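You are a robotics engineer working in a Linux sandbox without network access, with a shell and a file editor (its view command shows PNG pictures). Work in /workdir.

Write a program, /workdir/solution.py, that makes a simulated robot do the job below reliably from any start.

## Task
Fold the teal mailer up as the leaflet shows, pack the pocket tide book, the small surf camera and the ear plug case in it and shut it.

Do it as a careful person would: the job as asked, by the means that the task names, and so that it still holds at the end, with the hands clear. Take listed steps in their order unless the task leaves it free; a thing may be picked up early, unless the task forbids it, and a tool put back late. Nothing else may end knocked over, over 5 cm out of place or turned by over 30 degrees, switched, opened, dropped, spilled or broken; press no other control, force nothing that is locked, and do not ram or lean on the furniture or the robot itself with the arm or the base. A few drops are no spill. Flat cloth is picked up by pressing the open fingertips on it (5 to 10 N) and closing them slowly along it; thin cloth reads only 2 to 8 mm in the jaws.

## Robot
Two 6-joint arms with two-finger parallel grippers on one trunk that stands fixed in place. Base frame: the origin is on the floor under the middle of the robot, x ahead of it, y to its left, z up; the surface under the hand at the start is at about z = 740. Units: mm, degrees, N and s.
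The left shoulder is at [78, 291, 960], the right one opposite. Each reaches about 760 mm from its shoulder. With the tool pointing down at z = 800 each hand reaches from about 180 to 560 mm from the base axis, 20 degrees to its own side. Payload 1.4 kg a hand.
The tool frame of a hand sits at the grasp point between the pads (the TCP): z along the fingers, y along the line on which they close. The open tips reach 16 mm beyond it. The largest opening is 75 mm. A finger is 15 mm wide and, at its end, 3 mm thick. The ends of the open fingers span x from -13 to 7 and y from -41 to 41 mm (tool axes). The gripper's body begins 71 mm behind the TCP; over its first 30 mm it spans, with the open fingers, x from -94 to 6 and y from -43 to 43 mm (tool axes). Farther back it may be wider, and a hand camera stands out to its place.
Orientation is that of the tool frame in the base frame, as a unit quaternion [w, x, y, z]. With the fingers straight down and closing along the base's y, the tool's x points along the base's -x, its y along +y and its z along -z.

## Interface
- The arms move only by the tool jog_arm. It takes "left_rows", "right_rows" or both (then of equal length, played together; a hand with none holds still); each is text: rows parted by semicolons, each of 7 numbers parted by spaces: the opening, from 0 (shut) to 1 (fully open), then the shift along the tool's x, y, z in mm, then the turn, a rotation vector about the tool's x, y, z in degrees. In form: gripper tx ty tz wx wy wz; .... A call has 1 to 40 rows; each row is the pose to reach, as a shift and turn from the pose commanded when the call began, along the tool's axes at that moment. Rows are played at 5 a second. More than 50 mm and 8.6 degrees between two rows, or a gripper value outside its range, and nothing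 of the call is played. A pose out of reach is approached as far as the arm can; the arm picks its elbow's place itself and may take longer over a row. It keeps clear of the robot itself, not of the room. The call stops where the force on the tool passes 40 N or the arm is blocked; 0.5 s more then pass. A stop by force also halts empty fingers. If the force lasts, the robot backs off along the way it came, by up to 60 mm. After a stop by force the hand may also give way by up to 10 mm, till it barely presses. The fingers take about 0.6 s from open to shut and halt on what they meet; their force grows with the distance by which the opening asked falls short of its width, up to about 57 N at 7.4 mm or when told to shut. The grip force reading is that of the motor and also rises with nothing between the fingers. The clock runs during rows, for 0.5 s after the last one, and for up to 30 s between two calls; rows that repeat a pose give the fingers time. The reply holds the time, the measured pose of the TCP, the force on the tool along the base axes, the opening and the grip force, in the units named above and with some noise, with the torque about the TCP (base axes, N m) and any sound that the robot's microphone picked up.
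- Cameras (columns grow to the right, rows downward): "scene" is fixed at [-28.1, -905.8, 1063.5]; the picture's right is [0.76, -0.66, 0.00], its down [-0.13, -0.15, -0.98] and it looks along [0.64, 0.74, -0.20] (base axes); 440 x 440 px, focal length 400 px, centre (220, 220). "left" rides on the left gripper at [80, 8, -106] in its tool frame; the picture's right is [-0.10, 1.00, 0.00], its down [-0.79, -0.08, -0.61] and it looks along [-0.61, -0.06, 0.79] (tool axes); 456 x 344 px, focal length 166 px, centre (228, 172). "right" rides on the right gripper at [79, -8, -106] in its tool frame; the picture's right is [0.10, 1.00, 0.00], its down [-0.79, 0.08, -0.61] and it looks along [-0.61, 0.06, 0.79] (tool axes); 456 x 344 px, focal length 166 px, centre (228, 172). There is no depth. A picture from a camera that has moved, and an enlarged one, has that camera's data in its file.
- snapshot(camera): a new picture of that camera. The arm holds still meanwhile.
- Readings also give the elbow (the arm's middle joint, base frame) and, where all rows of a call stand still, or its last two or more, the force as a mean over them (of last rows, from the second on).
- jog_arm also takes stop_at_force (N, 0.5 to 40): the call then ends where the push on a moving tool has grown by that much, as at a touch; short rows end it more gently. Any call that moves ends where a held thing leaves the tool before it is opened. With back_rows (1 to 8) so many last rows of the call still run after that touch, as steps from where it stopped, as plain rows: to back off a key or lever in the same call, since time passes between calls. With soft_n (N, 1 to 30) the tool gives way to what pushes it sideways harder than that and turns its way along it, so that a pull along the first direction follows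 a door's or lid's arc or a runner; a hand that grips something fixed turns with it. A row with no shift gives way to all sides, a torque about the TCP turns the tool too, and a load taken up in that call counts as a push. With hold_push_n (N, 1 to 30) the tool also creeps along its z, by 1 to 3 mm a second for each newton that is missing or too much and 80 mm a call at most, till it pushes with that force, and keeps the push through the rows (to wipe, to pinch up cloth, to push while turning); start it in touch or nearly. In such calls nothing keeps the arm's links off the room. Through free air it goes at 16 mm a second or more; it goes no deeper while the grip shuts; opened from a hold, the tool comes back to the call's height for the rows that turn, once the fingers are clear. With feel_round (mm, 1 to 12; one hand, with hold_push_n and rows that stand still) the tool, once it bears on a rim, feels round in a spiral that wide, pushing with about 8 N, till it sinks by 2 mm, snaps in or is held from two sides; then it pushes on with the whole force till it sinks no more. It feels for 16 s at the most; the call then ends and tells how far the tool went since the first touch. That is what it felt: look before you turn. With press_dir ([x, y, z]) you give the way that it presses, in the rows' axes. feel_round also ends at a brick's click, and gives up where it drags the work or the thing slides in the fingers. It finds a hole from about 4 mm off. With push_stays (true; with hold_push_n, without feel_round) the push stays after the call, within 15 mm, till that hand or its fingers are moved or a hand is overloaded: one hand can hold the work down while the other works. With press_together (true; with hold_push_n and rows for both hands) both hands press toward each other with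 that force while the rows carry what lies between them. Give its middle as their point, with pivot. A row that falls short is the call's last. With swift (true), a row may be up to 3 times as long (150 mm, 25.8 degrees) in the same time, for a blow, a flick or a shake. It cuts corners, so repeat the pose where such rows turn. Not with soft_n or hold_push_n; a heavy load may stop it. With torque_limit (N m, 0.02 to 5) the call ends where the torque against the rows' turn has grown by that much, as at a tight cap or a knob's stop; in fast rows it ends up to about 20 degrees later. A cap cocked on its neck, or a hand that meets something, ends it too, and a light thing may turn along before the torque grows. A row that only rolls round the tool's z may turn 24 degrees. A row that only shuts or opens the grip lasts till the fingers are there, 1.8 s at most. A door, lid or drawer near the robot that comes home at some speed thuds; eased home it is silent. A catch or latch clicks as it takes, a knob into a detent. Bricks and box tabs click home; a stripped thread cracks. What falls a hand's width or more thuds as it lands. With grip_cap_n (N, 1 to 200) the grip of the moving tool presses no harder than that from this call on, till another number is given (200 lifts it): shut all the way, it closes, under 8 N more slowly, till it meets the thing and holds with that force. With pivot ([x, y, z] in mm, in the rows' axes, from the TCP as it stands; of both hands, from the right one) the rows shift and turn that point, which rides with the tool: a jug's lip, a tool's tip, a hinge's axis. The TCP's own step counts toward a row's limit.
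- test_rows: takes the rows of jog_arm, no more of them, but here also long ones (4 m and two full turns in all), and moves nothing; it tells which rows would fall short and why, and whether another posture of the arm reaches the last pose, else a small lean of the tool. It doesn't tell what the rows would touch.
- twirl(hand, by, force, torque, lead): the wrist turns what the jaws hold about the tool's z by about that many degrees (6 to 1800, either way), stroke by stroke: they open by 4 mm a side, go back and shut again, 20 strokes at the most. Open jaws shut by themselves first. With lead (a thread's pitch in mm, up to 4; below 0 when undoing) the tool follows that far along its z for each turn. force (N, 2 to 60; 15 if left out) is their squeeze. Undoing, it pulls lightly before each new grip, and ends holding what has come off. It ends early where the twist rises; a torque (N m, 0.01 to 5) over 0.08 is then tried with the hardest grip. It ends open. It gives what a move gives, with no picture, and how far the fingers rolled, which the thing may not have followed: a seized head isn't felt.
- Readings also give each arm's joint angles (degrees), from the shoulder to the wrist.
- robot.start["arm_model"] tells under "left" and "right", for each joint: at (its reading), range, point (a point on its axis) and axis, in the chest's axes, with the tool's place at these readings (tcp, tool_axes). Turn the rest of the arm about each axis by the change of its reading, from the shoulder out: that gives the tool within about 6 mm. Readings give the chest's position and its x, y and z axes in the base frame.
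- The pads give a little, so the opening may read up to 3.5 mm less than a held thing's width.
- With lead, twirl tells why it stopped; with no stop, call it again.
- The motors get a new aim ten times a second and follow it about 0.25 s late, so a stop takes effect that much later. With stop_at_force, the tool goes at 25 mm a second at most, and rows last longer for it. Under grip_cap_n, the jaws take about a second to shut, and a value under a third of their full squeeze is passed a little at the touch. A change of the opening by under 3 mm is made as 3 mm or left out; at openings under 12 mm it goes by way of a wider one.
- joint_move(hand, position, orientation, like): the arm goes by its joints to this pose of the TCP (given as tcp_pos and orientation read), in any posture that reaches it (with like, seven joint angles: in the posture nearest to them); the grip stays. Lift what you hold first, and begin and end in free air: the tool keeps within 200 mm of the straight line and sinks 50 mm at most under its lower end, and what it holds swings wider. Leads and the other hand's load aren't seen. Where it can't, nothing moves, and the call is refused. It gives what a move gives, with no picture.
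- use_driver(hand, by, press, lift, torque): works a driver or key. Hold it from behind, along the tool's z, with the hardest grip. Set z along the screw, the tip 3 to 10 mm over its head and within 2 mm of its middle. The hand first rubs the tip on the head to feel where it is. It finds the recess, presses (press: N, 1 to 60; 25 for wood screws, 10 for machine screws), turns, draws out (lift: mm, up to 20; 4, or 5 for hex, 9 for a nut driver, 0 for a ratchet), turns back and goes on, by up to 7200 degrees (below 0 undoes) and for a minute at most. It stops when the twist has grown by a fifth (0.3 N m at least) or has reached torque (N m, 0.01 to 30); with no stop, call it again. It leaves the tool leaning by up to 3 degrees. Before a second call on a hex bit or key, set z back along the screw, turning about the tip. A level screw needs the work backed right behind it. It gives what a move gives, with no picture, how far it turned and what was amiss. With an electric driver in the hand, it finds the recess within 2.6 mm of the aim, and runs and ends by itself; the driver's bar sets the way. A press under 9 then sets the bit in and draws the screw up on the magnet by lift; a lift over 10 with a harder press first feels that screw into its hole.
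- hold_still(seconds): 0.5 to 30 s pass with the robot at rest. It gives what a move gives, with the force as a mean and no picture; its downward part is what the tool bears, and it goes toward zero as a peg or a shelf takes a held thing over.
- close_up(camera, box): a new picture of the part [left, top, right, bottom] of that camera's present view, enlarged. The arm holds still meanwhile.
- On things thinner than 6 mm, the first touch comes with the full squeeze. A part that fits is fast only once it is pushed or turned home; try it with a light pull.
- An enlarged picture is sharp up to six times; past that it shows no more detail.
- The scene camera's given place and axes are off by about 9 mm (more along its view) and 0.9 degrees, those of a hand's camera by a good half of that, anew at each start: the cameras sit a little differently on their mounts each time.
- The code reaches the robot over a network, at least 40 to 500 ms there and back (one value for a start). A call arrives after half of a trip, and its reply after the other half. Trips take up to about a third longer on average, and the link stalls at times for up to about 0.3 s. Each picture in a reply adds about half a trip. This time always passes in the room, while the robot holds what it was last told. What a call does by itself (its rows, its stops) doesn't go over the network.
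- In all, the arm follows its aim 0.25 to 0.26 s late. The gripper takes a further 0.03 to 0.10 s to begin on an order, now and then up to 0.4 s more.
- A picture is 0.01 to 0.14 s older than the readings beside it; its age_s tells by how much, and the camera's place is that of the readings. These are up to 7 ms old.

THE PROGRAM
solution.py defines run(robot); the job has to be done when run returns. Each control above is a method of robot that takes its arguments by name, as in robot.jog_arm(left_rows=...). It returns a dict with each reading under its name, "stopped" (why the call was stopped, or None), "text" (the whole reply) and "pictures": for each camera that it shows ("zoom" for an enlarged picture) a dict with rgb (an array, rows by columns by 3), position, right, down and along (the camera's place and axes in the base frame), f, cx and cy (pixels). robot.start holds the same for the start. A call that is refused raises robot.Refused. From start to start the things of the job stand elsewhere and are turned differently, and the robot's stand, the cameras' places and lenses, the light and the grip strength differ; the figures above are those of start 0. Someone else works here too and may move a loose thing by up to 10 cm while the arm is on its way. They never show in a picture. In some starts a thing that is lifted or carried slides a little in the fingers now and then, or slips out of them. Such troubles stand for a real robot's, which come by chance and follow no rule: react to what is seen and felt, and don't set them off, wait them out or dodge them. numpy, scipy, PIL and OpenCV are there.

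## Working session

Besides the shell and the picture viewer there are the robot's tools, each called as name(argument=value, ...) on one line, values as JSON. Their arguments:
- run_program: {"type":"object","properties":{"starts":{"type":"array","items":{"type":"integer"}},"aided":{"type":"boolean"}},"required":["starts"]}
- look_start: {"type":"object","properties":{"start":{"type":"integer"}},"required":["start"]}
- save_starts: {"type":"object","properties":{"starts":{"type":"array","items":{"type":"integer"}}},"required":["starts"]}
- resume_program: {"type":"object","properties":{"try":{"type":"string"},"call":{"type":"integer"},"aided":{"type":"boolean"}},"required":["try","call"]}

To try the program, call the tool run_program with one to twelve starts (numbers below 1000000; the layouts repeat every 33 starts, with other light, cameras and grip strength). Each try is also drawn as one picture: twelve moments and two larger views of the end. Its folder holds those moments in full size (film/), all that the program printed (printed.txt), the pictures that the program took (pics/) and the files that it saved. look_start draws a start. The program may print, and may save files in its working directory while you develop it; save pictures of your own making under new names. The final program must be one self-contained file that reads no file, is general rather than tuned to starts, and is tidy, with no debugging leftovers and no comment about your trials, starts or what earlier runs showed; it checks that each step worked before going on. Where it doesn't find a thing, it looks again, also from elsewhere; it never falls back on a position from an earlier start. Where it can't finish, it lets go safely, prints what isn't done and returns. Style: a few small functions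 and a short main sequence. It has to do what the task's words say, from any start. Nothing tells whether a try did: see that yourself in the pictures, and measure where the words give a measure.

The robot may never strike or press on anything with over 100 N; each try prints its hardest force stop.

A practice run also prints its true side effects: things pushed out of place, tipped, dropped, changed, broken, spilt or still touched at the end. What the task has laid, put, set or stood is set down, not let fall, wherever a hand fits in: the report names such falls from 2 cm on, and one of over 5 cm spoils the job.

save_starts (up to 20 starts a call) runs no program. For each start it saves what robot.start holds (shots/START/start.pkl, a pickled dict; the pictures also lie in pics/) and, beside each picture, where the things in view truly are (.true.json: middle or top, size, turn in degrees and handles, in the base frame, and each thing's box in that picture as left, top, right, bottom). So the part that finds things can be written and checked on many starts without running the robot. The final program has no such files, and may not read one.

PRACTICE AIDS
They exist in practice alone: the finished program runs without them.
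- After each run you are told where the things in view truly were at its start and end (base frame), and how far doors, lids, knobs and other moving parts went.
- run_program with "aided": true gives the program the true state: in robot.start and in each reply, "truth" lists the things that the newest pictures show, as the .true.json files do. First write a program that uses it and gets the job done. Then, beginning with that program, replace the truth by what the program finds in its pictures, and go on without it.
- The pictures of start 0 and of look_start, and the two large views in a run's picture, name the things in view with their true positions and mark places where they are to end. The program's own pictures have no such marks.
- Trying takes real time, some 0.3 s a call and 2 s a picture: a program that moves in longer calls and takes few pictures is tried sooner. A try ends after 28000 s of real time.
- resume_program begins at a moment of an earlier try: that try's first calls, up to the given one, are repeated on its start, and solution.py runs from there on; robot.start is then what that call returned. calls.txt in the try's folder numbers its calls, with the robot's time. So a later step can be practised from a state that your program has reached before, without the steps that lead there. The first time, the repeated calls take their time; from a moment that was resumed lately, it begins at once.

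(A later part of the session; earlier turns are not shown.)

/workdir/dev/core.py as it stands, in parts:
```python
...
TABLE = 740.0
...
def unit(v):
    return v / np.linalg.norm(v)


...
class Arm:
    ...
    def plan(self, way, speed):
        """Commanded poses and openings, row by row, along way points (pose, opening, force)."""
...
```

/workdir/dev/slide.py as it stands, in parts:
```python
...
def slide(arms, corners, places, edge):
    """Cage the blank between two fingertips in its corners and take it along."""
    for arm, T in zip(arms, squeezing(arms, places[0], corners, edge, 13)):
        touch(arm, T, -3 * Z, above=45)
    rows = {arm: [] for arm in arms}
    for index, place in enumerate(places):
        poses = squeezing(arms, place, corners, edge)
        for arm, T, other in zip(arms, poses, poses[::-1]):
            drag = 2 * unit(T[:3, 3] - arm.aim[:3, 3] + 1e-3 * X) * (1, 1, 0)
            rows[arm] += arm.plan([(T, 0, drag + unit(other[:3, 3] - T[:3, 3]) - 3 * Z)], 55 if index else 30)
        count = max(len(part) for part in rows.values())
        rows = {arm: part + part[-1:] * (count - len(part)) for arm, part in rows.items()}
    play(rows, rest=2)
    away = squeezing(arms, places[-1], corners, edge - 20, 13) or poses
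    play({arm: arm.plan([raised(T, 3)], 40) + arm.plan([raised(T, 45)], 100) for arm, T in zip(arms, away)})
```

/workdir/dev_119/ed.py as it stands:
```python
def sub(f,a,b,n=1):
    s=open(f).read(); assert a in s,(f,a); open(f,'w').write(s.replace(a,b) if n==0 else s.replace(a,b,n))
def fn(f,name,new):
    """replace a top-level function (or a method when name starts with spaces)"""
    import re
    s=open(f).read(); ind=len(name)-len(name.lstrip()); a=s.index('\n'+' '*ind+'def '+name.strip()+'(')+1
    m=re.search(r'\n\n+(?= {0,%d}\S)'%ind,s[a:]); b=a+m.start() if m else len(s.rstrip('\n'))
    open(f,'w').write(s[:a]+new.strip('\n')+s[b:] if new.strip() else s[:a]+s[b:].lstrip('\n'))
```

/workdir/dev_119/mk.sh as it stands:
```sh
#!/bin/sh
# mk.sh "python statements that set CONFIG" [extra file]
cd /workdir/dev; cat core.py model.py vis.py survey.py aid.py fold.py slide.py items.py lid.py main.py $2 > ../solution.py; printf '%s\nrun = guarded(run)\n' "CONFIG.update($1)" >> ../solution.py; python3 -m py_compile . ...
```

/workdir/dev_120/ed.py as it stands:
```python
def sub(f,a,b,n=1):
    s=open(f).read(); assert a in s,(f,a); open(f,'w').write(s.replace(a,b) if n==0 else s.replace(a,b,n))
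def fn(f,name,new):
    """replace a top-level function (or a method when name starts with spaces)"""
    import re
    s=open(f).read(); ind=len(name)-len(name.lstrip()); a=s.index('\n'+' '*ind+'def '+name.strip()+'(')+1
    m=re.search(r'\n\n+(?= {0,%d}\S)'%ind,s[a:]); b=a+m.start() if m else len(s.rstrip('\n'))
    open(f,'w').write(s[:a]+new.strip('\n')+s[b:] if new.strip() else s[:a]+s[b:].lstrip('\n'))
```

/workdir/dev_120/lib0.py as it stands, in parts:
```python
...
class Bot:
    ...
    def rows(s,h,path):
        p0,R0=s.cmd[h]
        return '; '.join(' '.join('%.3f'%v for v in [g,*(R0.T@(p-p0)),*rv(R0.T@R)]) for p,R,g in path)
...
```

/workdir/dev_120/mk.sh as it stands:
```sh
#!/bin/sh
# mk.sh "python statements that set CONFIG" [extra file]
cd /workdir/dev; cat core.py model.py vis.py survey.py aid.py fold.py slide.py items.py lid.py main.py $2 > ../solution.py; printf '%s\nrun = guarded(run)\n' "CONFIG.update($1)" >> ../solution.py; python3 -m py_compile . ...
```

View /workdir/v/a.png

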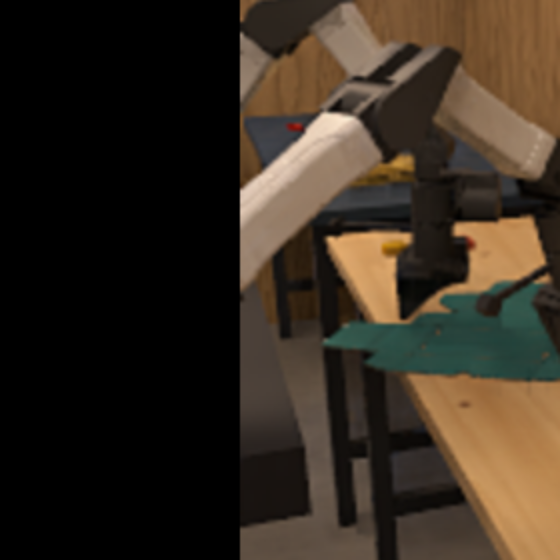

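```bash
cd /workdir/dev; python3 - <<'E'
from ed import *
sub('slide.py','''            drag = 2 * unit(T[:3, 3] - arm.aim[:3, 3] + 1e-3 * X) * (1, 1, 0)
            rows[arm] += arm.plan([(T, 0, drag + unit(other[:3, 3] - T[:3, 3]) - 3 * Z)], 55 if index else 30)
''','''            heading = unit(T[:3, 3] - arm.aim[:3, 3] + 1e-3 * X) * (1, 1, 0)
            down = 3 - 3 * max(heading @ unit(T[:3, 3] - (60, 300 * arm.side, TABLE)), 0)       # pushed outward, a finger digs in
            rows[arm] += arm.plan([(T, 0, 2 * heading + unit(other[:3, 3] - T[:3, 3]) - down * Z)], 55 if index else 30)
''')
E
./mk.sh 'until="loosening"'; for r in 109_start8 120_start76 120_start82 111_start69; do echo $r; awk '/^.stage 4/{on=1} /^.stage 5/{on=0} on' ../runs/$r/log.txt | grep -E "^ see|^stroke|TROUBLE" | cut -c1-70 | head -9; done
```

```text
109_start8
 see (469 196 -139) err(2 -1 -0)
stroke [ 471.8  194.9 -139.5] [481.   59.  -89.5]
 see (452 64 -101) err(2 -1 -0)
stroke [ 454.    62.7 -101.6] [481.  59.  -0.]
TROUBLE bring_blank stopped in row 40 (right hand): the force on the t
 see (464 56 -34) err(2 0 -1)
 see (464 56 -34) err(2 0 -1)
stroke [465.9  56.7 -35. ] [481.  59.   0.]
 see (486 41 -10) err(1 0 -1)
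120_start76
 see (455 123 -84) err(2 -0 -0)
stroke [457.  122.7 -83.7] [429. 111.   0.]
TROUBLE bring_blank stopped in row 37 (right hand): the force on the t
 see (393 100 -33) err(1 -1 -0)
 see (393 100 -33) err(1 -1 -0)
stroke [393.4  99.3 -33. ] [429. 111.   0.]
 see (434 96 -10) err(1 0 -0)
stroke [434.7  96.  -10. ] [424.   65.6  -6.7]
 see (424 82 -7) err(1 -1 -0)
120_start82
 see (475 128 -150) err(3 -2 -0)
stroke [ 477.9  126.  -150.1] [ 473.    67.  -100.1]
 see (457 79 -112) err(3 -2 -0)
stroke [ 460.4   76.6 -112. ] [473.  67.  -0.]
TROUBLE bring_blank stopped in row 7 (right hand): the force on the to
 see (450 56 -32) err(3 -1 -0)
 see (450 56 -32) err(2 -0 -0)
stroke [451.9  55.3 -32.1] [473.  67.   0.]
 see (471 45 -14) err(2 -2 0)
111_start69
 see (404 118 -108) err(2 -0 -1)
stroke [ 406.3  117.5 -108.6] [437.  103.  -58.6]
TROUBLE bring_blank stopped in row 31 (right hand): the force on the t
 see (400 89 -80) err(2 -0 0)
 see (400 89 -80) err(2 0 0)
stroke [402.1  88.9 -79.8] [437. 103.   0.]
 see (450 87 -3) err(1 -0 -1)
stroke [451.   86.7  -3.4] [432.   60.8   0. ]
 see (441 64 -2) err(1 -1 -0)
```

run_program(starts=[8,76,82,69], aided=true)

```text
start 8: the program ran to its end; ended at 385 s after 255 calls; force stops 0; side effects: none; picture: runs/124_start8/film.png
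truly, at the start (base frame, mm): teal mailer middle [474.0, 177.0, 741.0], turned -142.0 degrees; pocket tide book middle [391.0, 387.0, 748.0], turned 94.0 degrees; teal mailer inside top [476.0, 174.0, 743.0], turned -142.0 degrees; small surf camera middle [417.0, -70.0, 752.0], turned 123.0 degrees; ear plug case middle [591.0, 426.0, 749.0], turned -5.0 degrees; teal mailer right inner wall middle [323.0, 59.0, 741.0], turned to -0.0 degrees (shut 90.0, open 0.0); teal mailer right wall top middle [350.0, 80.0, 741.0], turned to -0.0 degrees (shut 90.0, open 0.0); teal mailer right outer wall middle [377.0, 101.0, 741.0], turned to -0.0 degrees (shut 90.0, open 0.0); teal mailer right front ear middle [334.0, 174.0, 741.0], turned to -0.0 degrees (shut 90.0, open 0.0); teal mailer right back ear middle [438.0, 42.0, 741.0], turned to 0.0 degrees (shut 90.0, open 0.0); teal mailer front wall middle [421.0, 244.0, 741.0], turned to 0.0 degrees (shut 90.0, open 0.0); teal mailer right lid wing middle [498.0, -20.0, 741.0], turned to 0.0 degrees (shut 90.0, open 0.0); teal mailer left front ear middle [509.0, 312.0, 741.0], turned to -0.0 degrees (shut 90.0, open 0.0); teal mailer back wall middle [527.0, 110.0, 741.0], turned to -0.0 degrees (shut 90.0, open 0.0); teal mailer left outer wall middle [570.0, 253.0, 741.0], turned to -0.0 degrees (shut 90.0, open 0.0); teal mailer lid middle [579.0, 44.0, 741.0], turned to -0.0 degrees (shut 90.0, open 0.0)
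truly, at the end (base frame, mm): teal mailer middle [491.0, 7.0, 742.0], turned -9.0 degrees; pocket tide book middle [538.0, 537.0, 748.0], turned -2.0 degrees; teal mailer inside top [491.0, 11.0, 743.0], turned -9.0 degrees; small surf camera middle [399.0, -358.0, 752.0], turned 87.0 degrees; ear plug case middle [434.0, 542.0, 749.0], turned -21.0 degrees; teal mailer left lid wing middle [416.0, 191.0, 742.0], turned to 0.1 degrees (shut 90.0, open 0.0); teal mailer tuck flap middle [530.0, 254.0, 742.0], turned to 0.0 degrees (shut 90.0, open 0.0); teal mailer left back ear middle [394.0, 108.0, 742.0], turned to 0.0 degrees (shut 90.0, open 0.0); teal mailer lid middle [518.0, 174.0, 742.0], turned to 0.0 degrees (shut 90.0, open 0.0); teal mailer left inner wall middle [302.0, 38.0, 742.0], turned to 0.0 degrees (shut 90.0, open 0.0); teal mailer left wall top middle [335.0, 32.0, 742.0], turned to 0.3 degrees (shut 90.0, open 0.0); teal mailer left front ear middle [367.0, -58.0, 742.0], turned to 0.0 degrees (shut 90.0, open 0.0); teal mailer left outer wall middle [370.0, 27.0, 742.0], turned to -0.0 degrees (shut 90.0, open 0.0); teal mailer back wall middle [504.0, 92.0, 742.0], turned to -0.0 degrees (shut 90.0, open 0.0)
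truly, parts that move: teal mailer right inner wall turns from 90 (shut) to 0 (open) degrees: -0 at the start, -0 to -0 on the way, -0 at the end; teal mailer right wall top turns from 90 (shut) to 0 (open) degrees: -0 at the start, -0 to 0.5 on the way, 0.5 at the end; teal mailer right outer wall turns from 90 (shut) to 0 (open) degrees: -0 at the start, -0 to -0 on the way, -0 at the end; teal mailer right front ear turns from 90 (shut) to 0 (open) degrees: -0 at the start, -0 to 0.3 on the way, 0.1 at the end; teal mailer right back ear turns from 90 (shut) to 0 (open) degrees: 0 at the start, 0 to 0.1 on the way, 0.1 at the end; teal mailer front wall turns from 90 (shut) to 0 (open) degrees: 0 at the start, 0 to 0.1 on the way, 0.1 at the end; teal mailer right lid wing turns from 90 (shut) to 0 (open) degrees: 0 at the start, 0 to 0 on the way, 0 at the end; teal mailer left front ear turns from 90 (shut) to 0 (open) degrees: -0 at the start, -0 to -0 on the way, 0 at the end
The mailer is folded, packed and shut.

start 76: the program ran to its end; ended at 260 s after 210 calls; force stops 0; side effects: none; picture: runs/124_start76/film.png
truly, at the start (base frame, mm): teal mailer middle [455.0, 133.0, 741.0], turned -82.0 degrees; pocket tide book middle [445.0, 435.0, 748.0], turned 107.0 degrees; teal mailer inside top [459.0, 133.0, 743.0], turned -82.0 degrees; small surf camera middle [388.0, -269.0, 752.0], turned -25.0 degrees; ear plug case middle [537.0, 351.0, 749.0], turned -85.0 degrees; teal mailer right front ear middle [387.0, 11.0, 741.0], turned to -0.0 degrees (shut 90.0, open 0.0); teal mailer left front ear middle [356.0, 231.0, 741.0], turned to -0.0 degrees (shut 90.0, open 0.0); teal mailer front wall middle [370.0, 121.0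, 741.0], turned to 0.0 degrees (shut 90.0, open 0.0); teal mailer left inner wall middle [428.0, 322.0, 741.0], turned to 0.0 degrees (shut 90.0, open 0.0); teal mailer left wall top middle [433.0, 288.0, 741.0], turned to 0.0 degrees (shut 90.0, open 0.0); teal mailer left outer wall middle [438.0, 254.0, 741.0], turned to -0.0 degrees (shut 90.0, open 0.0); teal mailer right outer wall middle [472.0, 11.0, 741.0], turned to -0.0 degrees (shut 90.0, open 0.0); teal mailer right wall top middle [476.0, -23.0, 741.0], turned to 0.0 degrees (shut 90.0, open 0.0); teal mailer right inner wall middle [481.0, -57.0, 741.0], turned to 0.0 degrees (shut 90.0, open 0.0); teal mailer left back ear middle [523.0, 254.0, 741.0], turned to 0.0 degrees (shut 90.0, open 0.0); teal mailer right back ear middle [553.0, 34.0, 741.0], turned to 0.0 degrees (shut 90.0, open 0.0)
truly, at the end (base frame, mm): teal mailer middle [434.0, 61.0, 742.0], turned -5.0 degrees; pocket tide book middle [346.0, 560.0, 748.0], turned 2.0 degrees; teal mailer inside top [434.0, 65.0, 743.0], turned -5.0 degrees; small surf camera middle [369.0, -326.0, 752.0], turned 91.0 degrees; teal mailer left lid wing middle [346.0, 239.0, 742.0], turned to 0.0 degrees (shut 90.0, open 0.0); teal mailer tuck flap middle [455.0, 310.0, 741.0], turned to 0.0 degrees (shut 90.0, open 0.0); teal mailer lid middle [448.0, 230.0, 742.0], turned to 0.0 degrees (shut 90.0, open 0.0); teal mailer left back ear middle [330.0, 154.0, 742.0], turned to 0.0 degrees (shut 90.0, open 0.0); teal mailer back wall middle [441.0, 147.0, 742.0], turned to -0.0 degrees (shut 90.0, open 0.0); teal mailer left inner wall middle [243.0, 77.0, 742.0], turned to 0.0 degrees (shut 90.0, open 0.0); teal mailer left wall top middle [277.0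, 74.0, 742.0], turned to 0.2 degrees (shut 90.0, open 0.0); teal mailer left outer wall middle [312.0, 71.0, 742.0], turned to -0.0 degrees (shut 90.0, open 0.0); teal mailer right lid wing middle [551.0, 222.0, 742.0], turned to 0.0 degrees (shut 90.0, open 0.0); teal mailer left front ear middle [316.0, -13.0, 742.0], turned to 0.0 degrees (shut 90.0, open 0.0); teal mailer front wall middle [427.0, -24.0, 742.0], turned to 0.1 degrees (shut 90.0, open 0.0)
truly, parts that move: teal mailer right front ear turns from 90 (shut) to 0 (open) degrees: -0 at the start, -0 to -0 on the way, 0 at the end; teal mailer left front ear turns from 90 (shut) to 0 (open) degrees: -0 at the start, -0 to -0 on the way, 0 at the end; teal mailer front wall turns from 90 (shut) to 0 (open) degrees: 0 at the start, 0 to 0.1 on the way, 0.1 at the end; teal mailer left inner wall turns from 90 (shut) to 0 (open) degrees: 0 at the start, 0 to 0 on the way, 0 at the end; teal mailer left wall top turns from 90 (shut) to 0 (open) degrees: 0 at the start, 0 to 0.2 on the way, 0.2 at the end; teal mailer left outer wall turns from 90 (shut) to 0 (open) degrees: -0 at the start, -0 to -0 on the way, -0 at the end; teal mailer right outer wall turns from 90 (shut) to 0 (open) degrees: -0 at the start, -0 to -0 on the way, -0 at the end; teal mailer right wall top turns from 90 (shut) to 0 (open) degrees: 0 at the start, 0 to 0.4 on the way, 0.4 at the end
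The mailer is folded, packed and shut.

start 82: the program ran to its end; ended at 505 s after 284 calls; force stops 0; side effects: none; picture: runs/124_start82/film.png
truly, at the start (base frame, mm): teal mailer middle [479.0, 114.0, 741.0], turned -151.0 degrees; pocket tide book middle [622.0, 322.0, 748.0], turned 131.0 degrees; teal mailer inside top [481.0, 111.0, 743.0], turned -151.0 degrees; small surf camera middle [451.0, -395.0, 752.0], turned -149.0 degrees; ear plug case middle [510.0, 353.0, 749.0], turned -17.0 degrees; teal mailer right inner wall middle [311.0, 22.0, 741.0], turned to -0.0 degrees (shut 90.0, open 0.0); teal mailer right wall top middle [341.0, 39.0, 741.0], turned to -0.0 degrees (shut 90.0, open 0.0); teal mailer right back ear middle [422.0, -13.0, 741.0], turned to 0.0 degrees (shut 90.0, open 0.0); teal mailer right outer wall middle [372.0, 56.0, 741.0], turned to -0.0 degrees (shut 90.0, open 0.0); teal mailer right lid wing middle [470.0, -84.0, 741.0], turned to 0.0 degrees (shut 90.0, open 0.0); teal mailer right front ear middle [341.0, 135.0, 741.0], turned to -0.0 degrees (shut 90.0, open 0.0); teal mailer back wall middle [520.0, 39.0, 741.0], turned to -0.0 degrees (shut 90.0, open 0.0); teal mailer lid middle [560.0, -35.0, 741.0], turned to -0.0 degrees (shut 90.0, open 0.0); teal mailer tuck flap middle [599.0, -105.0, 741.0], turned to -0.0 degrees (shut 90.0, open 0.0); teal mailer front wall middle [438.0, 189.0, 741.0], turned to 0.0 degrees (shut 90.0, open 0.0); teal mailer left back ear middle [617.0, 94.0, 741.0], turned to 0.0 degrees (shut 90.0, open 0.0)
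truly, at the end (base frame, mm): teal mailer middle [483.0, 17.0, 742.0], turned -6.0 degrees; pocket tide book middle [523.0, 544.0, 748.0], turned 178.0 degrees; teal mailer inside top [483.0, 21.0, 743.0], turned -6.0 degrees; small surf camera middle [451.0, -395.0, 752.0], turned -149.0 degrees; ear plug case middle [427.0, 548.0, 749.0], turned -27.0 degrees; teal mailer left lid wing middle [399.0, 196.0, 742.0], turned to 0.1 degrees (shut 90.0, open 0.0); teal mailer tuck flap middle [510.0, 265.0, 742.0], turned to 0.0 degrees (shut 90.0, open 0.0); teal mailer left back ear middle [381.0, 112.0, 742.0], turned to 0.0 degrees (shut 90.0, open 0.0); teal mailer lid middle [501.0, 185.0, 742.0], turned to 0.0 degrees (shut 90.0, open 0.0); teal mailer left inner wall middle [292.0, 38.0, 742.0], turned to -0.0 degrees (shut 90.0, open 0.0); teal mailer left wall top middle [326.0, 34.0, 742.0], turned to 0.3 degrees (shut 90.0, open 0.0); teal mailer back wall middle [492.0, 102.0, 742.0], turned to -0.0 degrees (shut 90.0, open 0.0); teal mailer left outer wall middle [361.0, 30.0, 742.0], turned to -0.0 degrees (shut 90.0, open 0.0); teal mailer left front ear middle [363.0, -55.0, 742.0], turned to 0.0 degrees (shut 90.0, open 0.0); teal mailer right lid wing middle [604.0, 174.0, 742.0], turned to 0.1 degrees (shut 90.0, open 0.0)
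truly, parts that move: teal mailer right inner wall turns from 90 (shut) to 0 (open) degrees: -0 at the start, -0 to -0 on the way, 0 at the end; teal mailer right wall top turns from 90 (shut) to 0 (open) degrees: -0 at the start, -0 to 0.4 on the way, 0.4 at the end; teal mailer right back ear turns from 90 (shut) to 0 (open) degrees: 0 at the start, 0 to 0.1 on the way, 0.1 at the end; teal mailer right outer wall turns from 90 (shut) to 0 (open) degrees: -0 at the start, -0 to -0 on the way, -0 at the end; teal mailer right lid wing turns from 90 (shut) to 0 (open) degrees: 0 at the start, 0 to 0.1 on the way, 0.1 at the end; teal mailer right front ear turns from 90 (shut) to 0 (open) degrees: -0 at the start, -0 to 0.8 on the way, -0 at the end; teal mailer back wall turns from 90 (shut) to 0 (open) degrees: -0 at the start, -0 to -0 on the way, -0 at the end; teal mailer lid turns from 90 (shut) to 0 (open) degrees: -0 at the start, -0 to -0 on the way, 0 at the end
The mailer is folded, packed and shut.

start 69: the program ran to its end; ended at 376 s after 257 calls; force stops 0; side effects: none; picture: runs/124_start69/film.png
truly, at the start (base frame, mm): teal mailer middle [395.0, 125.0, 741.0], turned -108.0 degrees; pocket tide book middle [588.0, 416.0, 748.0], turned 66.0 degrees; teal mailer inside top [399.0, 124.0, 743.0], turned -108.0 degrees; small surf camera middle [556.0, -96.0, 752.0], turned 126.0 degrees; ear plug case middle [589.0, 275.0, 749.0], turned -17.0 degrees; teal mailer left front ear middle [348.0, 257.0, 741.0], turned to -0.0 degrees (shut 90.0, open 0.0); teal mailer right inner wall middle [337.0, -57.0, 741.0], turned to 0.0 degrees (shut 90.0, open 0.0); teal mailer right wall top middle [347.0, -25.0,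 741.0], turned to 0.0 degrees (shut 90.0, open 0.0); teal mailer right front ear middle [281.0, 45.0, 741.0], turned to -0.0 degrees (shut 90.0, open 0.0); teal mailer right outer wall middle [358.0, 9.0, 741.0], turned to -0.0 degrees (shut 90.0, open 0.0); teal mailer left outer wall middle [432.0, 242.0, 741.0], turned to -0.0 degrees (shut 90.0, open 0.0); teal mailer left wall top middle [442.0, 275.0, 741.0], turned to 0.0 degrees (shut 90.0, open 0.0); teal mailer left inner wall middle [453.0, 308.0, 741.0], turned to 0.0 degrees (shut 90.0, open 0.0); teal mailer front wall middle [314.0, 151.0, 741.0], turned to 0.0 degrees (shut 90.0, open 0.0); teal mailer right back ear middle [441.0, -6.0, 741.0], turned to 0.0 degrees (shut 90.0, open 0.0); teal mailer left back ear middle [509.0, 206.0, 741.0], turned to 0.0 degrees (shut 90.0, open 0.0)
truly, at the end (base frame, mm): teal mailer middle [436.0, 58.0, 742.0], turned -6.0 degrees; teal mailer inside top [436.0, 62.0, 743.0], turned -6.0 degrees; small surf camera middle [366.0, -332.0, 752.0], turned 91.0 degrees; ear plug case middle [447.0, 567.0, 749.0], turned -13.0 degrees; teal mailer left lid wing middle [351.0, 237.0, 742.0], turned to 0.0 degrees (shut 90.0, open 0.0); teal mailer tuck flap middle [461.0, 306.0, 741.0], turned to 0.0 degrees (shut 90.0, open 0.0); teal mailer left back ear middle [333.0, 153.0, 742.0], turned to 0.0 degrees (shut 90.0, open 0.0); teal mailer lid middle [453.0, 227.0, 742.0], turned to -0.0 degrees (shut 90.0, open 0.0); teal mailer back wall middle [444.0, 143.0, 742.0], turned to -0.0 degrees (shut 90.0, open 0.0); teal mailer left inner wall middle [245.0, 77.0, 742.0], turned to 0.1 degrees (shut 90.0, open 0.0); teal mailer left wall top middle [279.0, 74.0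, 742.0], turned to 0.2 degrees (shut 90.0, open 0.0); teal mailer left outer wall middle [314.0, 70.0, 742.0], turned to 0.0 degrees (shut 90.0, open 0.0); teal mailer right lid wing middle [555.0, 216.0, 742.0], turned to 0.1 degrees (shut 90.0, open 0.0); teal mailer left front ear middle [316.0, -14.0, 742.0], turned to 0.1 degrees (shut 90.0, open 0.0)
truly, parts that move: teal mailer left front ear turns from 90 (shut) to 0 (open) degrees: -0 at the start, -0 to 0.1 on the way, 0.1 at the end; teal mailer right inner wall turns from 90 (shut) to 0 (open) degrees: 0 at the start, 0 to 0 on the way, 0 at the end; teal mailer right wall top turns from 90 (shut) to 0 (open) degrees: 0 at the start, 0 to 0.3 on the way, 0.3 at the end; teal mailer right front ear turns from 90 (shut) to 0 (open) degrees: -0 at the start, -0 to 0.1 on the way, 0.1 at the end; teal mailer right outer wall turns from 90 (shut) to 0 (open) degrees: -0 at the start, -0 to -0 on the way, 0 at the end; teal mailer left outer wall turns from 90 (shut) to 0 (open) degrees: -0 at the start, -0 to 0.1 on the way, 0 at the end; teal mailer left wall top turns from 90 (shut) to 0 (open) degrees: 0 at the start, 0 to 0.2 on the way, 0.2 at the end; teal mailer left inner wall turns from 90 (shut) to 0 (open) degrees: 0 at the start, 0 to 0.1 on the way, 0.1 at the end
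The mailer is folded, packed and shut.
```

```bash
cd /workdir/dev; for r in ../runs/124_*; do echo $r; awk '/^.stage 4/{on=1} /^.stage 5/{on=0} on' $r/log.txt | grep -E "^ see|^stroke|TROUBLE|AGAIN" | sed -E 's/stroke \[[^]]*\] /->/; s/ err.*//; s/ +/ /g' | tr '\n' ' '; echo; done; python3 - <<'E'
from ed import *
sub('slide.py','''            down = 3 - 3 * max(heading @ unit(T[:3, 3] - (60, 300 * arm.side, TABLE)), 0)       # pushed outward, a finger digs in
''','''            outward = max(heading @ unit(T[:3, 3] - (60, 300 * arm.side, TABLE)), 0)        # that way a finger digs in
''')
sub('slide.py','''2 * heading + unit(other[:3, 3] - T[:3, 3]) - down * Z)], 55 if index else 30)''','''force)], 55 if index else 30)''')
sub('slide.py','''            rows[arm] += arm.plan([(T, 0, force)]''','''            force = 2 * heading + unit(other[:3, 3] - T[:3, 3]) - 3 * (1 - outward) * Z
            rows[arm] += arm.plan([(T, 0, force)]''')
E
python3 fin.py; cp ../solution.py ../final_125.py
```

```text
../runs/124_start69
 see (403 118 -109) ->[437. 103. -58.9]  see (455 75 -70) ->[437. 103. 0.]  see (451 52 -15) ->[432. 60.8 -3.9]  see (449 44 -6) ->[432. 60.8 -6.6]  see (443 51 -7) 
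../runs/124_start76
 see (455 124 -84) ->[429. 111. -0.]  see (433 61 -16) ->[424. 65.6 -3.9]  see (432 52 -7) 
../runs/124_start8
 see (470 196 -139) ->[485. 55. -89.6]  see (478 72 -98) ->[485. 55. 0.]  see (493 1 -17) ->[480. 32. -4.3]  see (496 13 -9) ->[480. 32. -4.6]  see (495 27 -6) 
../runs/124_start82
 see (476 128 -150) ->[ 477. 63. -100.1]  see (454 88 -117) ->[477. 63. -66.9]  see (484 33 -84) ->[477. 63. -0.]  see (486 7 -21) ->[472. 36.8 -4.2]  see (487 15 -12) ->[472. 36.8 -3.9]  see (487 29 -10) ->[472. 36.8 -4.6] AGAIN placing the blank  see (481 31 -5) 
undefined []
unused ['__getitem__', '_', '__init__', 'run']
1626 lines, longest 128
```

run_program(starts=[86,41,46,56,57,58,59,60,61,64])

```text
start 86: the program ran to its end; ended at 1250 s after 896 calls; force stops 0; side effects: none; picture: runs/125_start86/film.png
truly, at the start (base frame, mm): teal mailer middle [437.0, 218.0, 741.0], turned -124.0 degrees; pocket tide book middle [381.0, 473.0, 748.0], turned 22.0 degrees; teal mailer inside top [440.0, 215.0, 743.0], turned -124.0 degrees; small surf camera middle [308.0, -65.0, 752.0], turned 105.0 degrees; ear plug case middle [293.0, 377.0, 749.0], turned -38.0 degrees; teal mailer right inner wall middle [329.0, 59.0, 741.0], turned to 0.0 degrees (shut 90.0, open 0.0); teal mailer right wall top middle [348.0, 88.0, 741.0], turned to 0.0 degrees (shut 90.0, open 0.0); teal mailer right outer wall middle [368.0, 116.0, 741.0], turned to -0.0 degrees (shut 90.0, open 0.0); teal mailer front wall middle [366.0, 266.0, 741.0], turned to 0.0 degrees (shut 90.0, open 0.0); teal mailer left front ear middle [430.0, 357.0, 741.0], turned to -0.0 degrees (shut 90.0, open 0.0); teal mailer right front ear middle [305.0, 173.0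, 741.0], turned to -0.0 degrees (shut 90.0, open 0.0); teal mailer right back ear middle [444.0, 78.0, 741.0], turned to 0.0 degrees (shut 90.0, open 0.0); teal mailer left outer wall middle [506.0, 319.0, 741.0], turned to -0.0 degrees (shut 90.0, open 0.0); teal mailer right lid wing middle [519.0, 37.0, 741.0], turned to 0.0 degrees (shut 90.0, open 0.0); teal mailer left wall top middle [525.0, 348.0, 741.0], turned to 0.0 degrees (shut 90.0, open 0.0); teal mailer left inner wall middle [545.0, 376.0, 741.0], turned to 0.0 degrees (shut 90.0, open 0.0)
truly, at the end (base frame, mm): teal mailer middle [430.0, 82.0, 742.0], turned 0.0 degrees; pocket tide book middle [338.0, 566.0, 748.0], turned 2.0 degrees; teal mailer inside top [430.0, 86.0, 743.0], turned 0.0 degrees; small surf camera middle [371.0, -329.0, 752.0], turned 93.0 degrees; ear plug case middle [436.0, 568.0, 749.0], turned -55.0 degrees; teal mailer left lid wing middle [326.0, 252.0, 742.0], turned to 0.3 degrees (shut 90.0, open 0.0); teal mailer tuck flap middle [429.0, 332.0, 741.0], turned to 0.0 degrees (shut 90.0, open 0.0); teal mailer lid middle [429.0, 252.0, 742.0], turned to 0.0 degrees (shut 90.0, open 0.0); teal mailer left back ear middle [318.0, 166.0, 742.0], turned to 0.0 degrees (shut 90.0, open 0.0); teal mailer back wall middle [429.0, 168.0, 742.0], turned to -0.0 degrees (shut 90.0, open 0.0); teal mailer right lid wing middle [532.0, 253.0, 742.0], turned to 0.1 degrees (shut 90.0, open 0.0); teal mailer left wall top middle [272.0, 82.0, 742.0], turned to 0.1 degrees (shut 90.0, open 0.0); teal mailer left outer wall middle [307.0, 82.0, 742.0], turned to -0.0 degrees (shut 90.0, open 0.0); teal mailer left inner wall middle [238.0, 82.0, 742.0], turned to -0.0 degrees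 (shut 90.0, open 0.0); teal mailer right back ear middle [541.0, 167.0, 742.0], turned to 0.2 degrees (shut 90.0, open 0.0); teal mailer left front ear middle [319.0, -2.0, 742.0], turned to 0.1 degrees (shut 90.0, open 0.0)
truly, parts that move: teal mailer right inner wall turns from 90 (shut) to 0 (open) degrees: 0 at the start, 0 to 0 on the way, -0 at the end; teal mailer right wall top turns from 90 (shut) to 0 (open) degrees: 0 at the start, 0 to 0.8 on the way, 0.7 at the end; teal mailer right outer wall turns from 90 (shut) to 0 (open) degrees: -0 at the start, -0 to -0 on the way, -0 at the end; teal mailer front wall turns from 90 (shut) to 0 (open) degrees: 0 at the start, 0 to 0.1 on the way, 0.1 at the end; teal mailer left front ear turns from 90 (shut) to 0 (open) degrees: -0 at the start, -0 to 0.1 on the way, 0.1 at the end; teal mailer right front ear turns from 90 (shut) to 0 (open) degrees: -0 at the start, -0.1 to 0.9 on the way, 0 at the end; teal mailer right back ear turns from 90 (shut) to 0 (open) degrees: 0 at the start, 0 to 0.2 on the way, 0.2 at the end; teal mailer left outer wall turns from 90 (shut) to 0 (open) degrees: -0 at the start, -0 to -0 on the way, -0 at the end
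Trouble: the book was not between the jaws
Step not achieved at attempt 1: setting the book aside
Step not achieved at attempt 1: placing the blank
Step not achieved at attempt 2: placing the blank
Step not achieved at attempt 3: placing the blank
Step not achieved at attempt 4: placing the blank
Step not achieved at attempt 5: placing the blank
Not done: placing the blank; loosening the front wall; raising the back wall; raising the front wall; turning the mailer; folding the left ears; folding the right ears; raising the left outer wall; raising the right outer wall; locking the right inner wall; locking the left inner wall; packing the book; packing the case; packing the camera; folding the tuck flap; folding the lid's right wing; folding the lid's left wing; shutting the lid

start 41: the program ran to its end; ended at 1590 s after 902 calls; force stops 0; side effects: none; picture: runs/125_start41/film.png
truly, at the start (base frame, mm): teal mailer middle [474.0, 177.0, 741.0], turned -142.0 degrees; pocket tide book middle [391.0, 387.0, 748.0], turned 94.0 degrees; teal mailer inside top [476.0, 174.0, 743.0], turned -142.0 degrees; small surf camera middle [417.0, -70.0, 752.0], turned 123.0 degrees; ear plug case middle [591.0, 426.0, 749.0], turned -5.0 degrees; teal mailer right inner wall middle [323.0, 59.0, 741.0], turned to -0.0 degrees (shut 90.0, open 0.0); teal mailer right wall top middle [350.0, 80.0, 741.0], turned to -0.0 degrees (shut 90.0, open 0.0); teal mailer right outer wall middle [377.0, 101.0, 741.0], turned to -0.0 degrees (shut 90.0, open 0.0); teal mailer right front ear middle [334.0, 174.0, 741.0], turned to -0.0 degrees (shut 90.0, open 0.0); teal mailer right back ear middle [438.0, 42.0, 741.0], turned to 0.0 degrees (shut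 90.0, open 0.0); teal mailer front wall middle [421.0, 244.0, 741.0], turned to 0.0 degrees (shut 90.0, open 0.0); teal mailer right lid wing middle [498.0, -20.0, 741.0], turned to 0.0 degrees (shut 90.0, open 0.0); teal mailer left front ear middle [509.0, 312.0, 741.0], turned to -0.0 degrees (shut 90.0, open 0.0); teal mailer back wall middle [527.0, 110.0, 741.0], turned to -0.0 degrees (shut 90.0, open 0.0); teal mailer lid middle [579.0, 44.0, 741.0], turned to -0.0 degrees (shut 90.0, open 0.0); teal mailer left outer wall middle [570.0, 253.0, 741.0], turned to -0.0 degrees (shut 90.0, open 0.0)
truly, at the end (base frame, mm): teal mailer middle [452.0, 85.0, 741.0], turned -94.0 degrees; teal mailer inside top [456.0, 85.0, 743.0], turned -94.0 degrees; small surf camera middle [432.0, 112.0, 755.0], turned 87.0 degrees; teal mailer left wall top middle [458.0, 173.0, 805.0], turned to 89.3 degrees (shut 90.0, open 0.0); teal mailer left front ear middle [427.0, 174.0, 772.0], turned to 89.5 degrees (shut 90.0, open 0.0); teal mailer left outer wall middle [458.0, 176.0, 773.0], turned to 89.6 degrees (shut 90.0, open 0.0); teal mailer left inner wall middle [457.0, 169.0, 774.0], turned to 90.0 degrees (shut 90.0, open 0.0); teal mailer left back ear middle [487.0, 171.0, 771.0], turned to 89.5 degrees (shut 90.0, open 0.0); teal mailer front wall middle [398.0, 88.0, 773.0], turned to 89.3 degrees (shut 90.0, open 0.0); teal mailer tuck flap middle [401.0, 88.0, 772.0], turned to 88.2 degrees (shut 90.0, open 0.0); teal mailer lid middle [452.0, 85.0, 802.0], turned to 91.4 degrees (shut 90.0, open 0.0); teal mailer back wall middle [505.0, 82.0, 773.0], turned to 91.1 degrees (shut 90.0, open 0.0); teal mailer right wall top middle [447.0, -3.0, 805.0],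 turned to 88.8 degrees (shut 90.0, open 0.0); teal mailer right front ear middle [416.0, 0.0, 772.0], turned to 89.5 degrees (shut 90.0, open 0.0); teal mailer right lid wing middle [448.0, 6.0, 779.0], turned to 91.4 degrees (shut 90.0, open 0.0)
truly, parts that move: teal mailer right inner wall turns from 90 (shut) to 0 (open) degrees: -0 at the start, -0 to 109.8 on the way, 90.5 at the end; teal mailer right wall top turns from 90 (shut) to 0 (open) degrees: -0 at the start, -0 to 98.6 on the way, 88.8 at the end; teal mailer right outer wall turns from 90 (shut) to 0 (open) degrees: -0 at the start, -0 to 90.5 on the way, 89.6 at the end; teal mailer right front ear turns from 90 (shut) to 0 (open) degrees: -0 at the start, -13 to 156.9 on the way, 89.5 at the end; teal mailer right back ear turns from 90 (shut) to 0 (open) degrees: 0 at the start, -28.7 to 154.9 on the way, 89.5 at the end; teal mailer front wall turns from 90 (shut) to 0 (open) degrees: 0 at the start, 0 to 142.7 on the way, 89.3 at the end; teal mailer right lid wing turns from 90 (shut) to 0 (open) degrees: 0 at the start, 0 to 155.3 on the way, 91.4 at the end; teal mailer left front ear turns from 90 (shut) to 0 (open) degrees: -0 at the start, -13 to 161.7 on the way, 89.5 at the end
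Step not achieved at attempt 1: placing the blank
The mailer is folded, packed and shut.

start 46: the program ran to its end; ended at 1611 s after 813 calls; force stops 0; side effects: none; picture: runs/125_start46/film.png
truly, at the start (base frame, mm): teal mailer middle [433.0, -20.0, 741.0], turned -111.0 degrees; pocket tide book middle [356.0, 221.0, 748.0], turned -168.0 degrees; teal mailer inside top [437.0, -22.0, 743.0], turned -111.0 degrees; small surf camera middle [539.0, -280.0, 752.0], turned 14.0 degrees; ear plug case middle [655.0, 131.0, 749.0], turned 66.0 degrees; teal mailer left front ear middle [394.0, 114.0, 741.0], turned to -0.0 degrees (shut 90.0, open 0.0); teal mailer front wall middle [354.0, 10.0, 741.0], turned to 0.0 degrees (shut 90.0, open 0.0); teal mailer right front ear middle [315.0, -94.0, 741.0], turned to -0.0 degrees (shut 90.0, open 0.0); teal mailer left outer wall middle [477.0, 94.0, 741.0], turned to -0.0 degrees (shut 90.0, open 0.0); teal mailer left wall top middle [489.0, 127.0, 741.0], turned to 0.0 degrees (shut 90.0, open 0.0); teal mailer right outer wall middle [390.0, -135.0, 741.0], turned to -0.0 degrees (shut 90.0, open 0.0); teal mailer right wall top middle [378.0, -167.0, 741.0], turned to 0.0 degrees (shut 90.0, open 0.0); teal mailer right inner wall middle [365.0, -199.0, 741.0], turned to 0.0 degrees (shut 90.0, open 0.0); teal mailer left inner wall middle [501.0, 159.0, 741.0], turned to 0.0 degrees (shut 90.0, open 0.0); teal mailer left back ear middle [551.0, 54.0, 741.0], turned to 0.0 degrees (shut 90.0, open 0.0); teal mailer right back ear middle [473.0, -154.0, 741.0], turned to 0.0 degrees (shut 90.0, open 0.0)
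truly, at the end (base frame, mm): teal mailer middle [451.0, 95.0, 741.0], turned -94.0 degrees; teal mailer inside top [455.0, 94.0, 743.0], turned -94.0 degrees; small surf camera middle [432.0, 122.0, 755.0], turned 86.0 degrees; teal mailer left wall top middle [457.0, 182.0, 805.0], turned to 89.2 degrees (shut 90.0, open 0.0); teal mailer left front ear middle [427.0, 184.0, 772.0], turned to 89.5 degrees (shut 90.0, open 0.0); teal mailer left outer wall middle [457.0, 186.0, 773.0], turned to 89.6 degrees (shut 90.0, open 0.0); teal mailer left inner wall middle [457.0, 178.0, 774.0], turned to 90.2 degrees (shut 90.0, open 0.0); teal mailer left lid wing middle [458.0, 172.0, 779.0], turned to 95.0 degrees (shut 90.0, open 0.0); teal mailer left back ear middle [487.0, 180.0, 771.0], turned to 89.5 degrees (shut 90.0, open 0.0); teal mailer front wall middle [396.0, 99.0, 773.0], turned to 89.3 degrees (shut 90.0, open 0.0); teal mailer tuck flap middle [399.0, 99.0, 772.0], turned to 88.2 degrees (shut 90.0, open 0.0); teal mailer lid middle [451.0, 95.0, 802.0], turned to 91.4 degrees (shut 90.0, open 0.0); teal mailer back wall middle [504.0, 91.0, 773.0], turned to 91.1 degrees (shut 90.0, open 0.0); teal mailer right wall top middle [444.0, 7.0, 805.0], turned to 85.5 degrees (shut 90.0, open 0.0); teal mailer right front ear middle [414.0, 10.0, 772.0], turned to 89.5 degrees (shut 90.0, open 0.0); teal mailer right lid wing middle [446.0, 18.0, 779.0], turned to 95.7 degrees (shut 90.0, open 0.0)
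truly, parts that move: teal mailer left front ear turns from 90 (shut) to 0 (open) degrees: -0 at the start, -8.7 to 152.1 on the way, 89.5 at the end; teal mailer front wall turns from 90 (shut) to 0 (open) degrees: 0 at the start, 0 to 140.4 on the way, 89.3 at the end; teal mailer right front ear turns from 90 (shut) to 0 (open) degrees: -0 at the start, -8.7 to 156.2 on the way, 89.5 at the end; teal mailer left outer wall turns from 90 (shut) to 0 (open) degrees: -0 at the start, -0 to 90.4 on the way, 89.6 at the end; teal mailer left wall top turns from 90 (shut) to 0 (open) degrees: 0 at the start, 0 to 98.2 on the way, 89.2 at the end; teal mailer right outer wall turns from 90 (shut) to 0 (open) degrees: -0 at the start, -0 to 90.4 on the way, 89.6 at the end; teal mailer right wall top turns from 90 (shut) to 0 (open) degrees: 0 at the start, 0 to 97.8 on the way, 85.5 at the end; teal mailer right inner wall turns from 90 (shut) to 0 (open) degrees: 0 at the start, 0 to 110.2 on the way, 93.8 at the end
The mailer is folded, packed and shut.

start 56: the program ran to its end; ended at 1559 s after 899 calls; force stops 1, the hardest at 40 N; side effects: none; picture: runs/125_start56/film.png
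truly, at the start (base frame, mm): teal mailer middle [364.0, 126.0, 741.0], turned 129.0 degrees; pocket tide book middle [276.0, 466.0, 748.0], turned 171.0 degrees; teal mailer inside top [361.0, 123.0, 743.0], turned 129.0 degrees; small surf camera middle [362.0, -322.0, 752.0], turned 63.0 degrees; ear plug case middle [424.0, 378.0, 749.0], turned -74.0 degrees; teal mailer lid middle [232.0, 19.0, 741.0], turned to -0.0 degrees (shut 90.0, open 0.0); teal mailer back wall middle [297.0, 72.0, 741.0], turned to -0.0 degrees (shut 90.0, open 0.0); teal mailer left lid wing middle [296.0, -61.0, 741.0], turned to 0.0 degrees (shut 90.0, open 0.0); teal mailer left back ear middle [368.0, -14.0, 741.0], turned to 0.0 degrees (shut 90.0, open 0.0); teal mailer tuck flap middle [169.0, -31.0, 741.0], turned to -0.0 degrees (shut 90.0, open 0.0); teal mailer right lid wing middle [167.0, 99.0, 741.0], turned to 0.0 degrees (shut 90.0, open 0.0); teal mailer right back ear middle [228.0, 160.0, 741.0], turned to 0.0 degrees (shut 90.0, open 0.0); teal mailer left outer wall middle [440.0, 30.0, 741.0], turned to -0.0 degrees (shut 90.0, open 0.0); teal mailer right inner wall middle [244.0, 275.0, 741.0], turned to 0.0 degrees (shut 90.0, open 0.0); teal mailer right wall top middle [265.0, 248.0, 741.0], turned to 0.0 degrees (shut 90.0, open 0.0); teal mailer right outer wall middle [287.0, 221.0, 741.0], turned to -0.0 degrees (shut 90.0, open 0.0)
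truly, at the end (base frame, mm): teal mailer middle [435.0, 98.0, 741.0], turned -91.0 degrees; pocket tide book middle [434.0, 56.0, 751.0], turned 179.0 degrees; teal mailer inside top [439.0, 98.0, 743.0], turned -91.0 degrees; ear plug case middle [458.0, 127.0, 752.0], turned -119.0 degrees; teal mailer left wall top middle [436.0, 186.0, 805.0], turned to 89.7 degrees (shut 90.0, open 0.0); teal mailer left outer wall middle [436.0, 189.0, 773.0], turned to 89.6 degrees (shut 90.0, open 0.0); teal mailer left inner wall middle [436.0, 182.0, 774.0], turned to 89.6 degrees (shut 90.0, open 0.0); teal mailer left lid wing middle [437.0, 176.0, 779.0], turned to 93.9 degrees (shut 90.0, open 0.0); teal mailer front wall middle [380.0, 99.0, 773.0], turned to 89.3 degrees (shut 90.0, open 0.0); teal mailer tuck flap middle [383.0, 99.0, 772.0], turned to 88.2 degrees (shut 90.0, open 0.0); teal mailer lid middle [435.0, 98.0, 802.0], turned to 91.4 degrees (shut 90.0, open 0.0); teal mailer back wall middle [488.0, 97.0, 773.0], turned to 91.1 degrees (shut 90.0, open 0.0)
truly, parts that move: teal mailer lid turns from 90 (shut) to 0 (open) degrees: -0 at the start, -12.5 to 91.4 on the way, 91.4 at the end; teal mailer back wall turns from 90 (shut) to 0 (open) degrees: -0 at the start, -0.1 to 154.5 on the way, 91.1 at the end; teal mailer left lid wing turns from 90 (shut) to 0 (open) degrees: 0 at the start, 0 to 160.1 on the way, 93.9 at the end; teal mailer left back ear turns from 90 (shut) to 0 (open) degrees: 0 at the start, -56.9 to 163.1 on the way, 89.5 at the end; teal mailer tuck flap turns from 90 (shut) to 0 (open) degrees: -0 at the start, -0.7 to 136.1 on the way, 88.2 at the end; teal mailer right lid wing turns from 90 (shut) to 0 (open) degrees: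 0 at the start, -1.2 to 152.3 on the way, 90.2 at the end; teal mailer right back ear turns from 90 (shut) to 0 (open) degrees: 0 at the start, -56.9 to 153.6 on the way, 89.5 at the end; teal mailer left outer wall turns from 90 (shut) to 0 (open) degrees: -0 at the start, -0 to 90.5 on the way, 89.6 at the end
Trouble: stopped in row 6 (left hand): the force on the tool passed its limit at 40 N (the readings are from after the stop); the commanded pose is now the measured one
Step not achieved at attempt 1: raising the right outer wall
Trouble: the case was not between the jaws
Step not achieved at attempt 1: packing the case
The mailer is folded, packed and shut.

start 57: the program ran to its end; ended at 1712 s after 825 calls; force stops 0; side effects: none; picture: runs/125_start57/film.png
truly, at the start (base frame, mm): teal mailer middle [452.0, -22.0, 741.0], turned 56.0 degrees; pocket tide book middle [552.0, 341.0, 748.0], turned -101.0 degrees; teal mailer inside top [448.0, -20.0, 743.0], turned 56.0 degrees; small surf camera middle [290.0, -381.0, 752.0], turned -108.0 degrees; ear plug case middle [464.0, 215.0, 749.0], turned 91.0 degrees; teal mailer left inner wall middle [345.0, -181.0, 741.0], turned to 0.0 degrees (shut 90.0, open 0.0); teal mailer tuck flap middle [245.0, 117.0, 741.0], turned to -0.0 degrees (shut 90.0, open 0.0); teal mailer left wall top middle [364.0, -153.0, 741.0], turned to 0.0 degrees (shut 90.0, open 0.0); teal mailer right lid wing middle [368.0, 157.0, 741.0], turned to 0.0 degrees (shut 90.0, open 0.0); teal mailer left back ear middle [320.0, -68.0, 741.0], turned to 0.0 degrees (shut 90.0, open 0.0); teal mailer left outer wall middle [383.0, -124.0, 741.0], turned to -0.0 degrees (shut 90.0, open 0.0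); teal mailer lid middle [311.0, 72.0, 741.0], turned to -0.0 degrees (shut 90.0, open 0.0); teal mailer left lid wing middle [254.0, -13.0, 741.0], turned to 0.0 degrees (shut 90.0, open 0.0); teal mailer right back ear middle [444.0, 117.0, 741.0], turned to 0.0 degrees (shut 90.0, open 0.0); teal mailer left front ear middle [459.0, -162.0, 741.0], turned to -0.0 degrees (shut 90.0, open 0.0); teal mailer back wall middle [381.0, 25.0, 741.0], turned to -0.0 degrees (shut 90.0, open 0.0)
truly, at the end (base frame, mm): teal mailer middle [446.0, 91.0, 741.0], turned -93.0 degrees; teal mailer inside top [450.0, 91.0, 743.0], turned -93.0 degrees; small surf camera middle [427.0, 117.0, 755.0], turned -91.0 degrees; teal mailer left wall top middle [451.0, 179.0, 805.0], turned to 86.5 degrees (shut 90.0, open 0.0); teal mailer left front ear middle [420.0, 180.0, 772.0], turned to 89.5 degrees (shut 90.0, open 0.0); teal mailer left outer wall middle [451.0, 182.0, 773.0], turned to 89.6 degrees (shut 90.0, open 0.0); teal mailer left inner wall middle [450.0, 175.0, 774.0], turned to 92.8 degrees (shut 90.0, open 0.0); teal mailer left back ear middle [480.0, 177.0, 771.0], turned to 89.5 degrees (shut 90.0, open 0.0); teal mailer front wall middle [392.0, 94.0, 773.0], turned to 89.3 degrees (shut 90.0, open 0.0); teal mailer tuck flap middle [395.0, 93.0, 772.0], turned to 88.2 degrees (shut 90.0, open 0.0); teal mailer lid middle [447.0, 91.0, 802.0], turned to 91.4 degrees (shut 90.0, open 0.0); leaflet middle [626.0, -488.0, 873.0], turned -94.0 degrees; teal mailer back wall middle [500.0, 89.0, 773.0], turned to 91.1 degrees (shut 90.0, open 0.0); teal mailer right wall top middle [442.0, 3.0, 805.0], turned to 86.9 degrees (shut 90.0, open 0.0)
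truly, parts that move: teal mailer left inner wall turns from 90 (shut) to 0 (open) degrees: 0 at the start, 0 to 106.9 on the way, 92.8 at the end; teal mailer tuck flap turns from 90 (shut) to 0 (open) degrees: -0 at the start, -0.5 to 130.2 on the way, 88.2 at the end; teal mailer left wall top turns from 90 (shut) to 0 (open) degrees: 0 at the start, 0 to 98.8 on the way, 86.5 at the end; teal mailer right lid wing turns from 90 (shut) to 0 (open) degrees: 0 at the start, -0.4 to 160 on the way, 95.2 at the end; teal mailer left back ear turns from 90 (shut) to 0 (open) degrees: 0 at the start, -43 to 158.2 on the way, 89.5 at the end; teal mailer left outer wall turns from 90 (shut) to 0 (open) degrees: -0 at the start, -0 to 90.4 on the way, 89.6 at the end; teal mailer lid turns from 90 (shut) to 0 (open) degrees: -0 at the start, -7.9 to 91.4 on the way, 91.4 at the end; teal mailer left lid wing turns from 90 (shut) to 0 (open) degrees: 0 at the start, -0.3 to 163.5 on the way, 95.3 at the end
Step not achieved at attempt 1: packing the camera
The mailer is folded, packed and shut.

start 58: the program ran to its end; ended at 1590 s after 940 calls; force stops 1, the hardest at 40 N; side effects: none; picture: runs/125_start58/film.png
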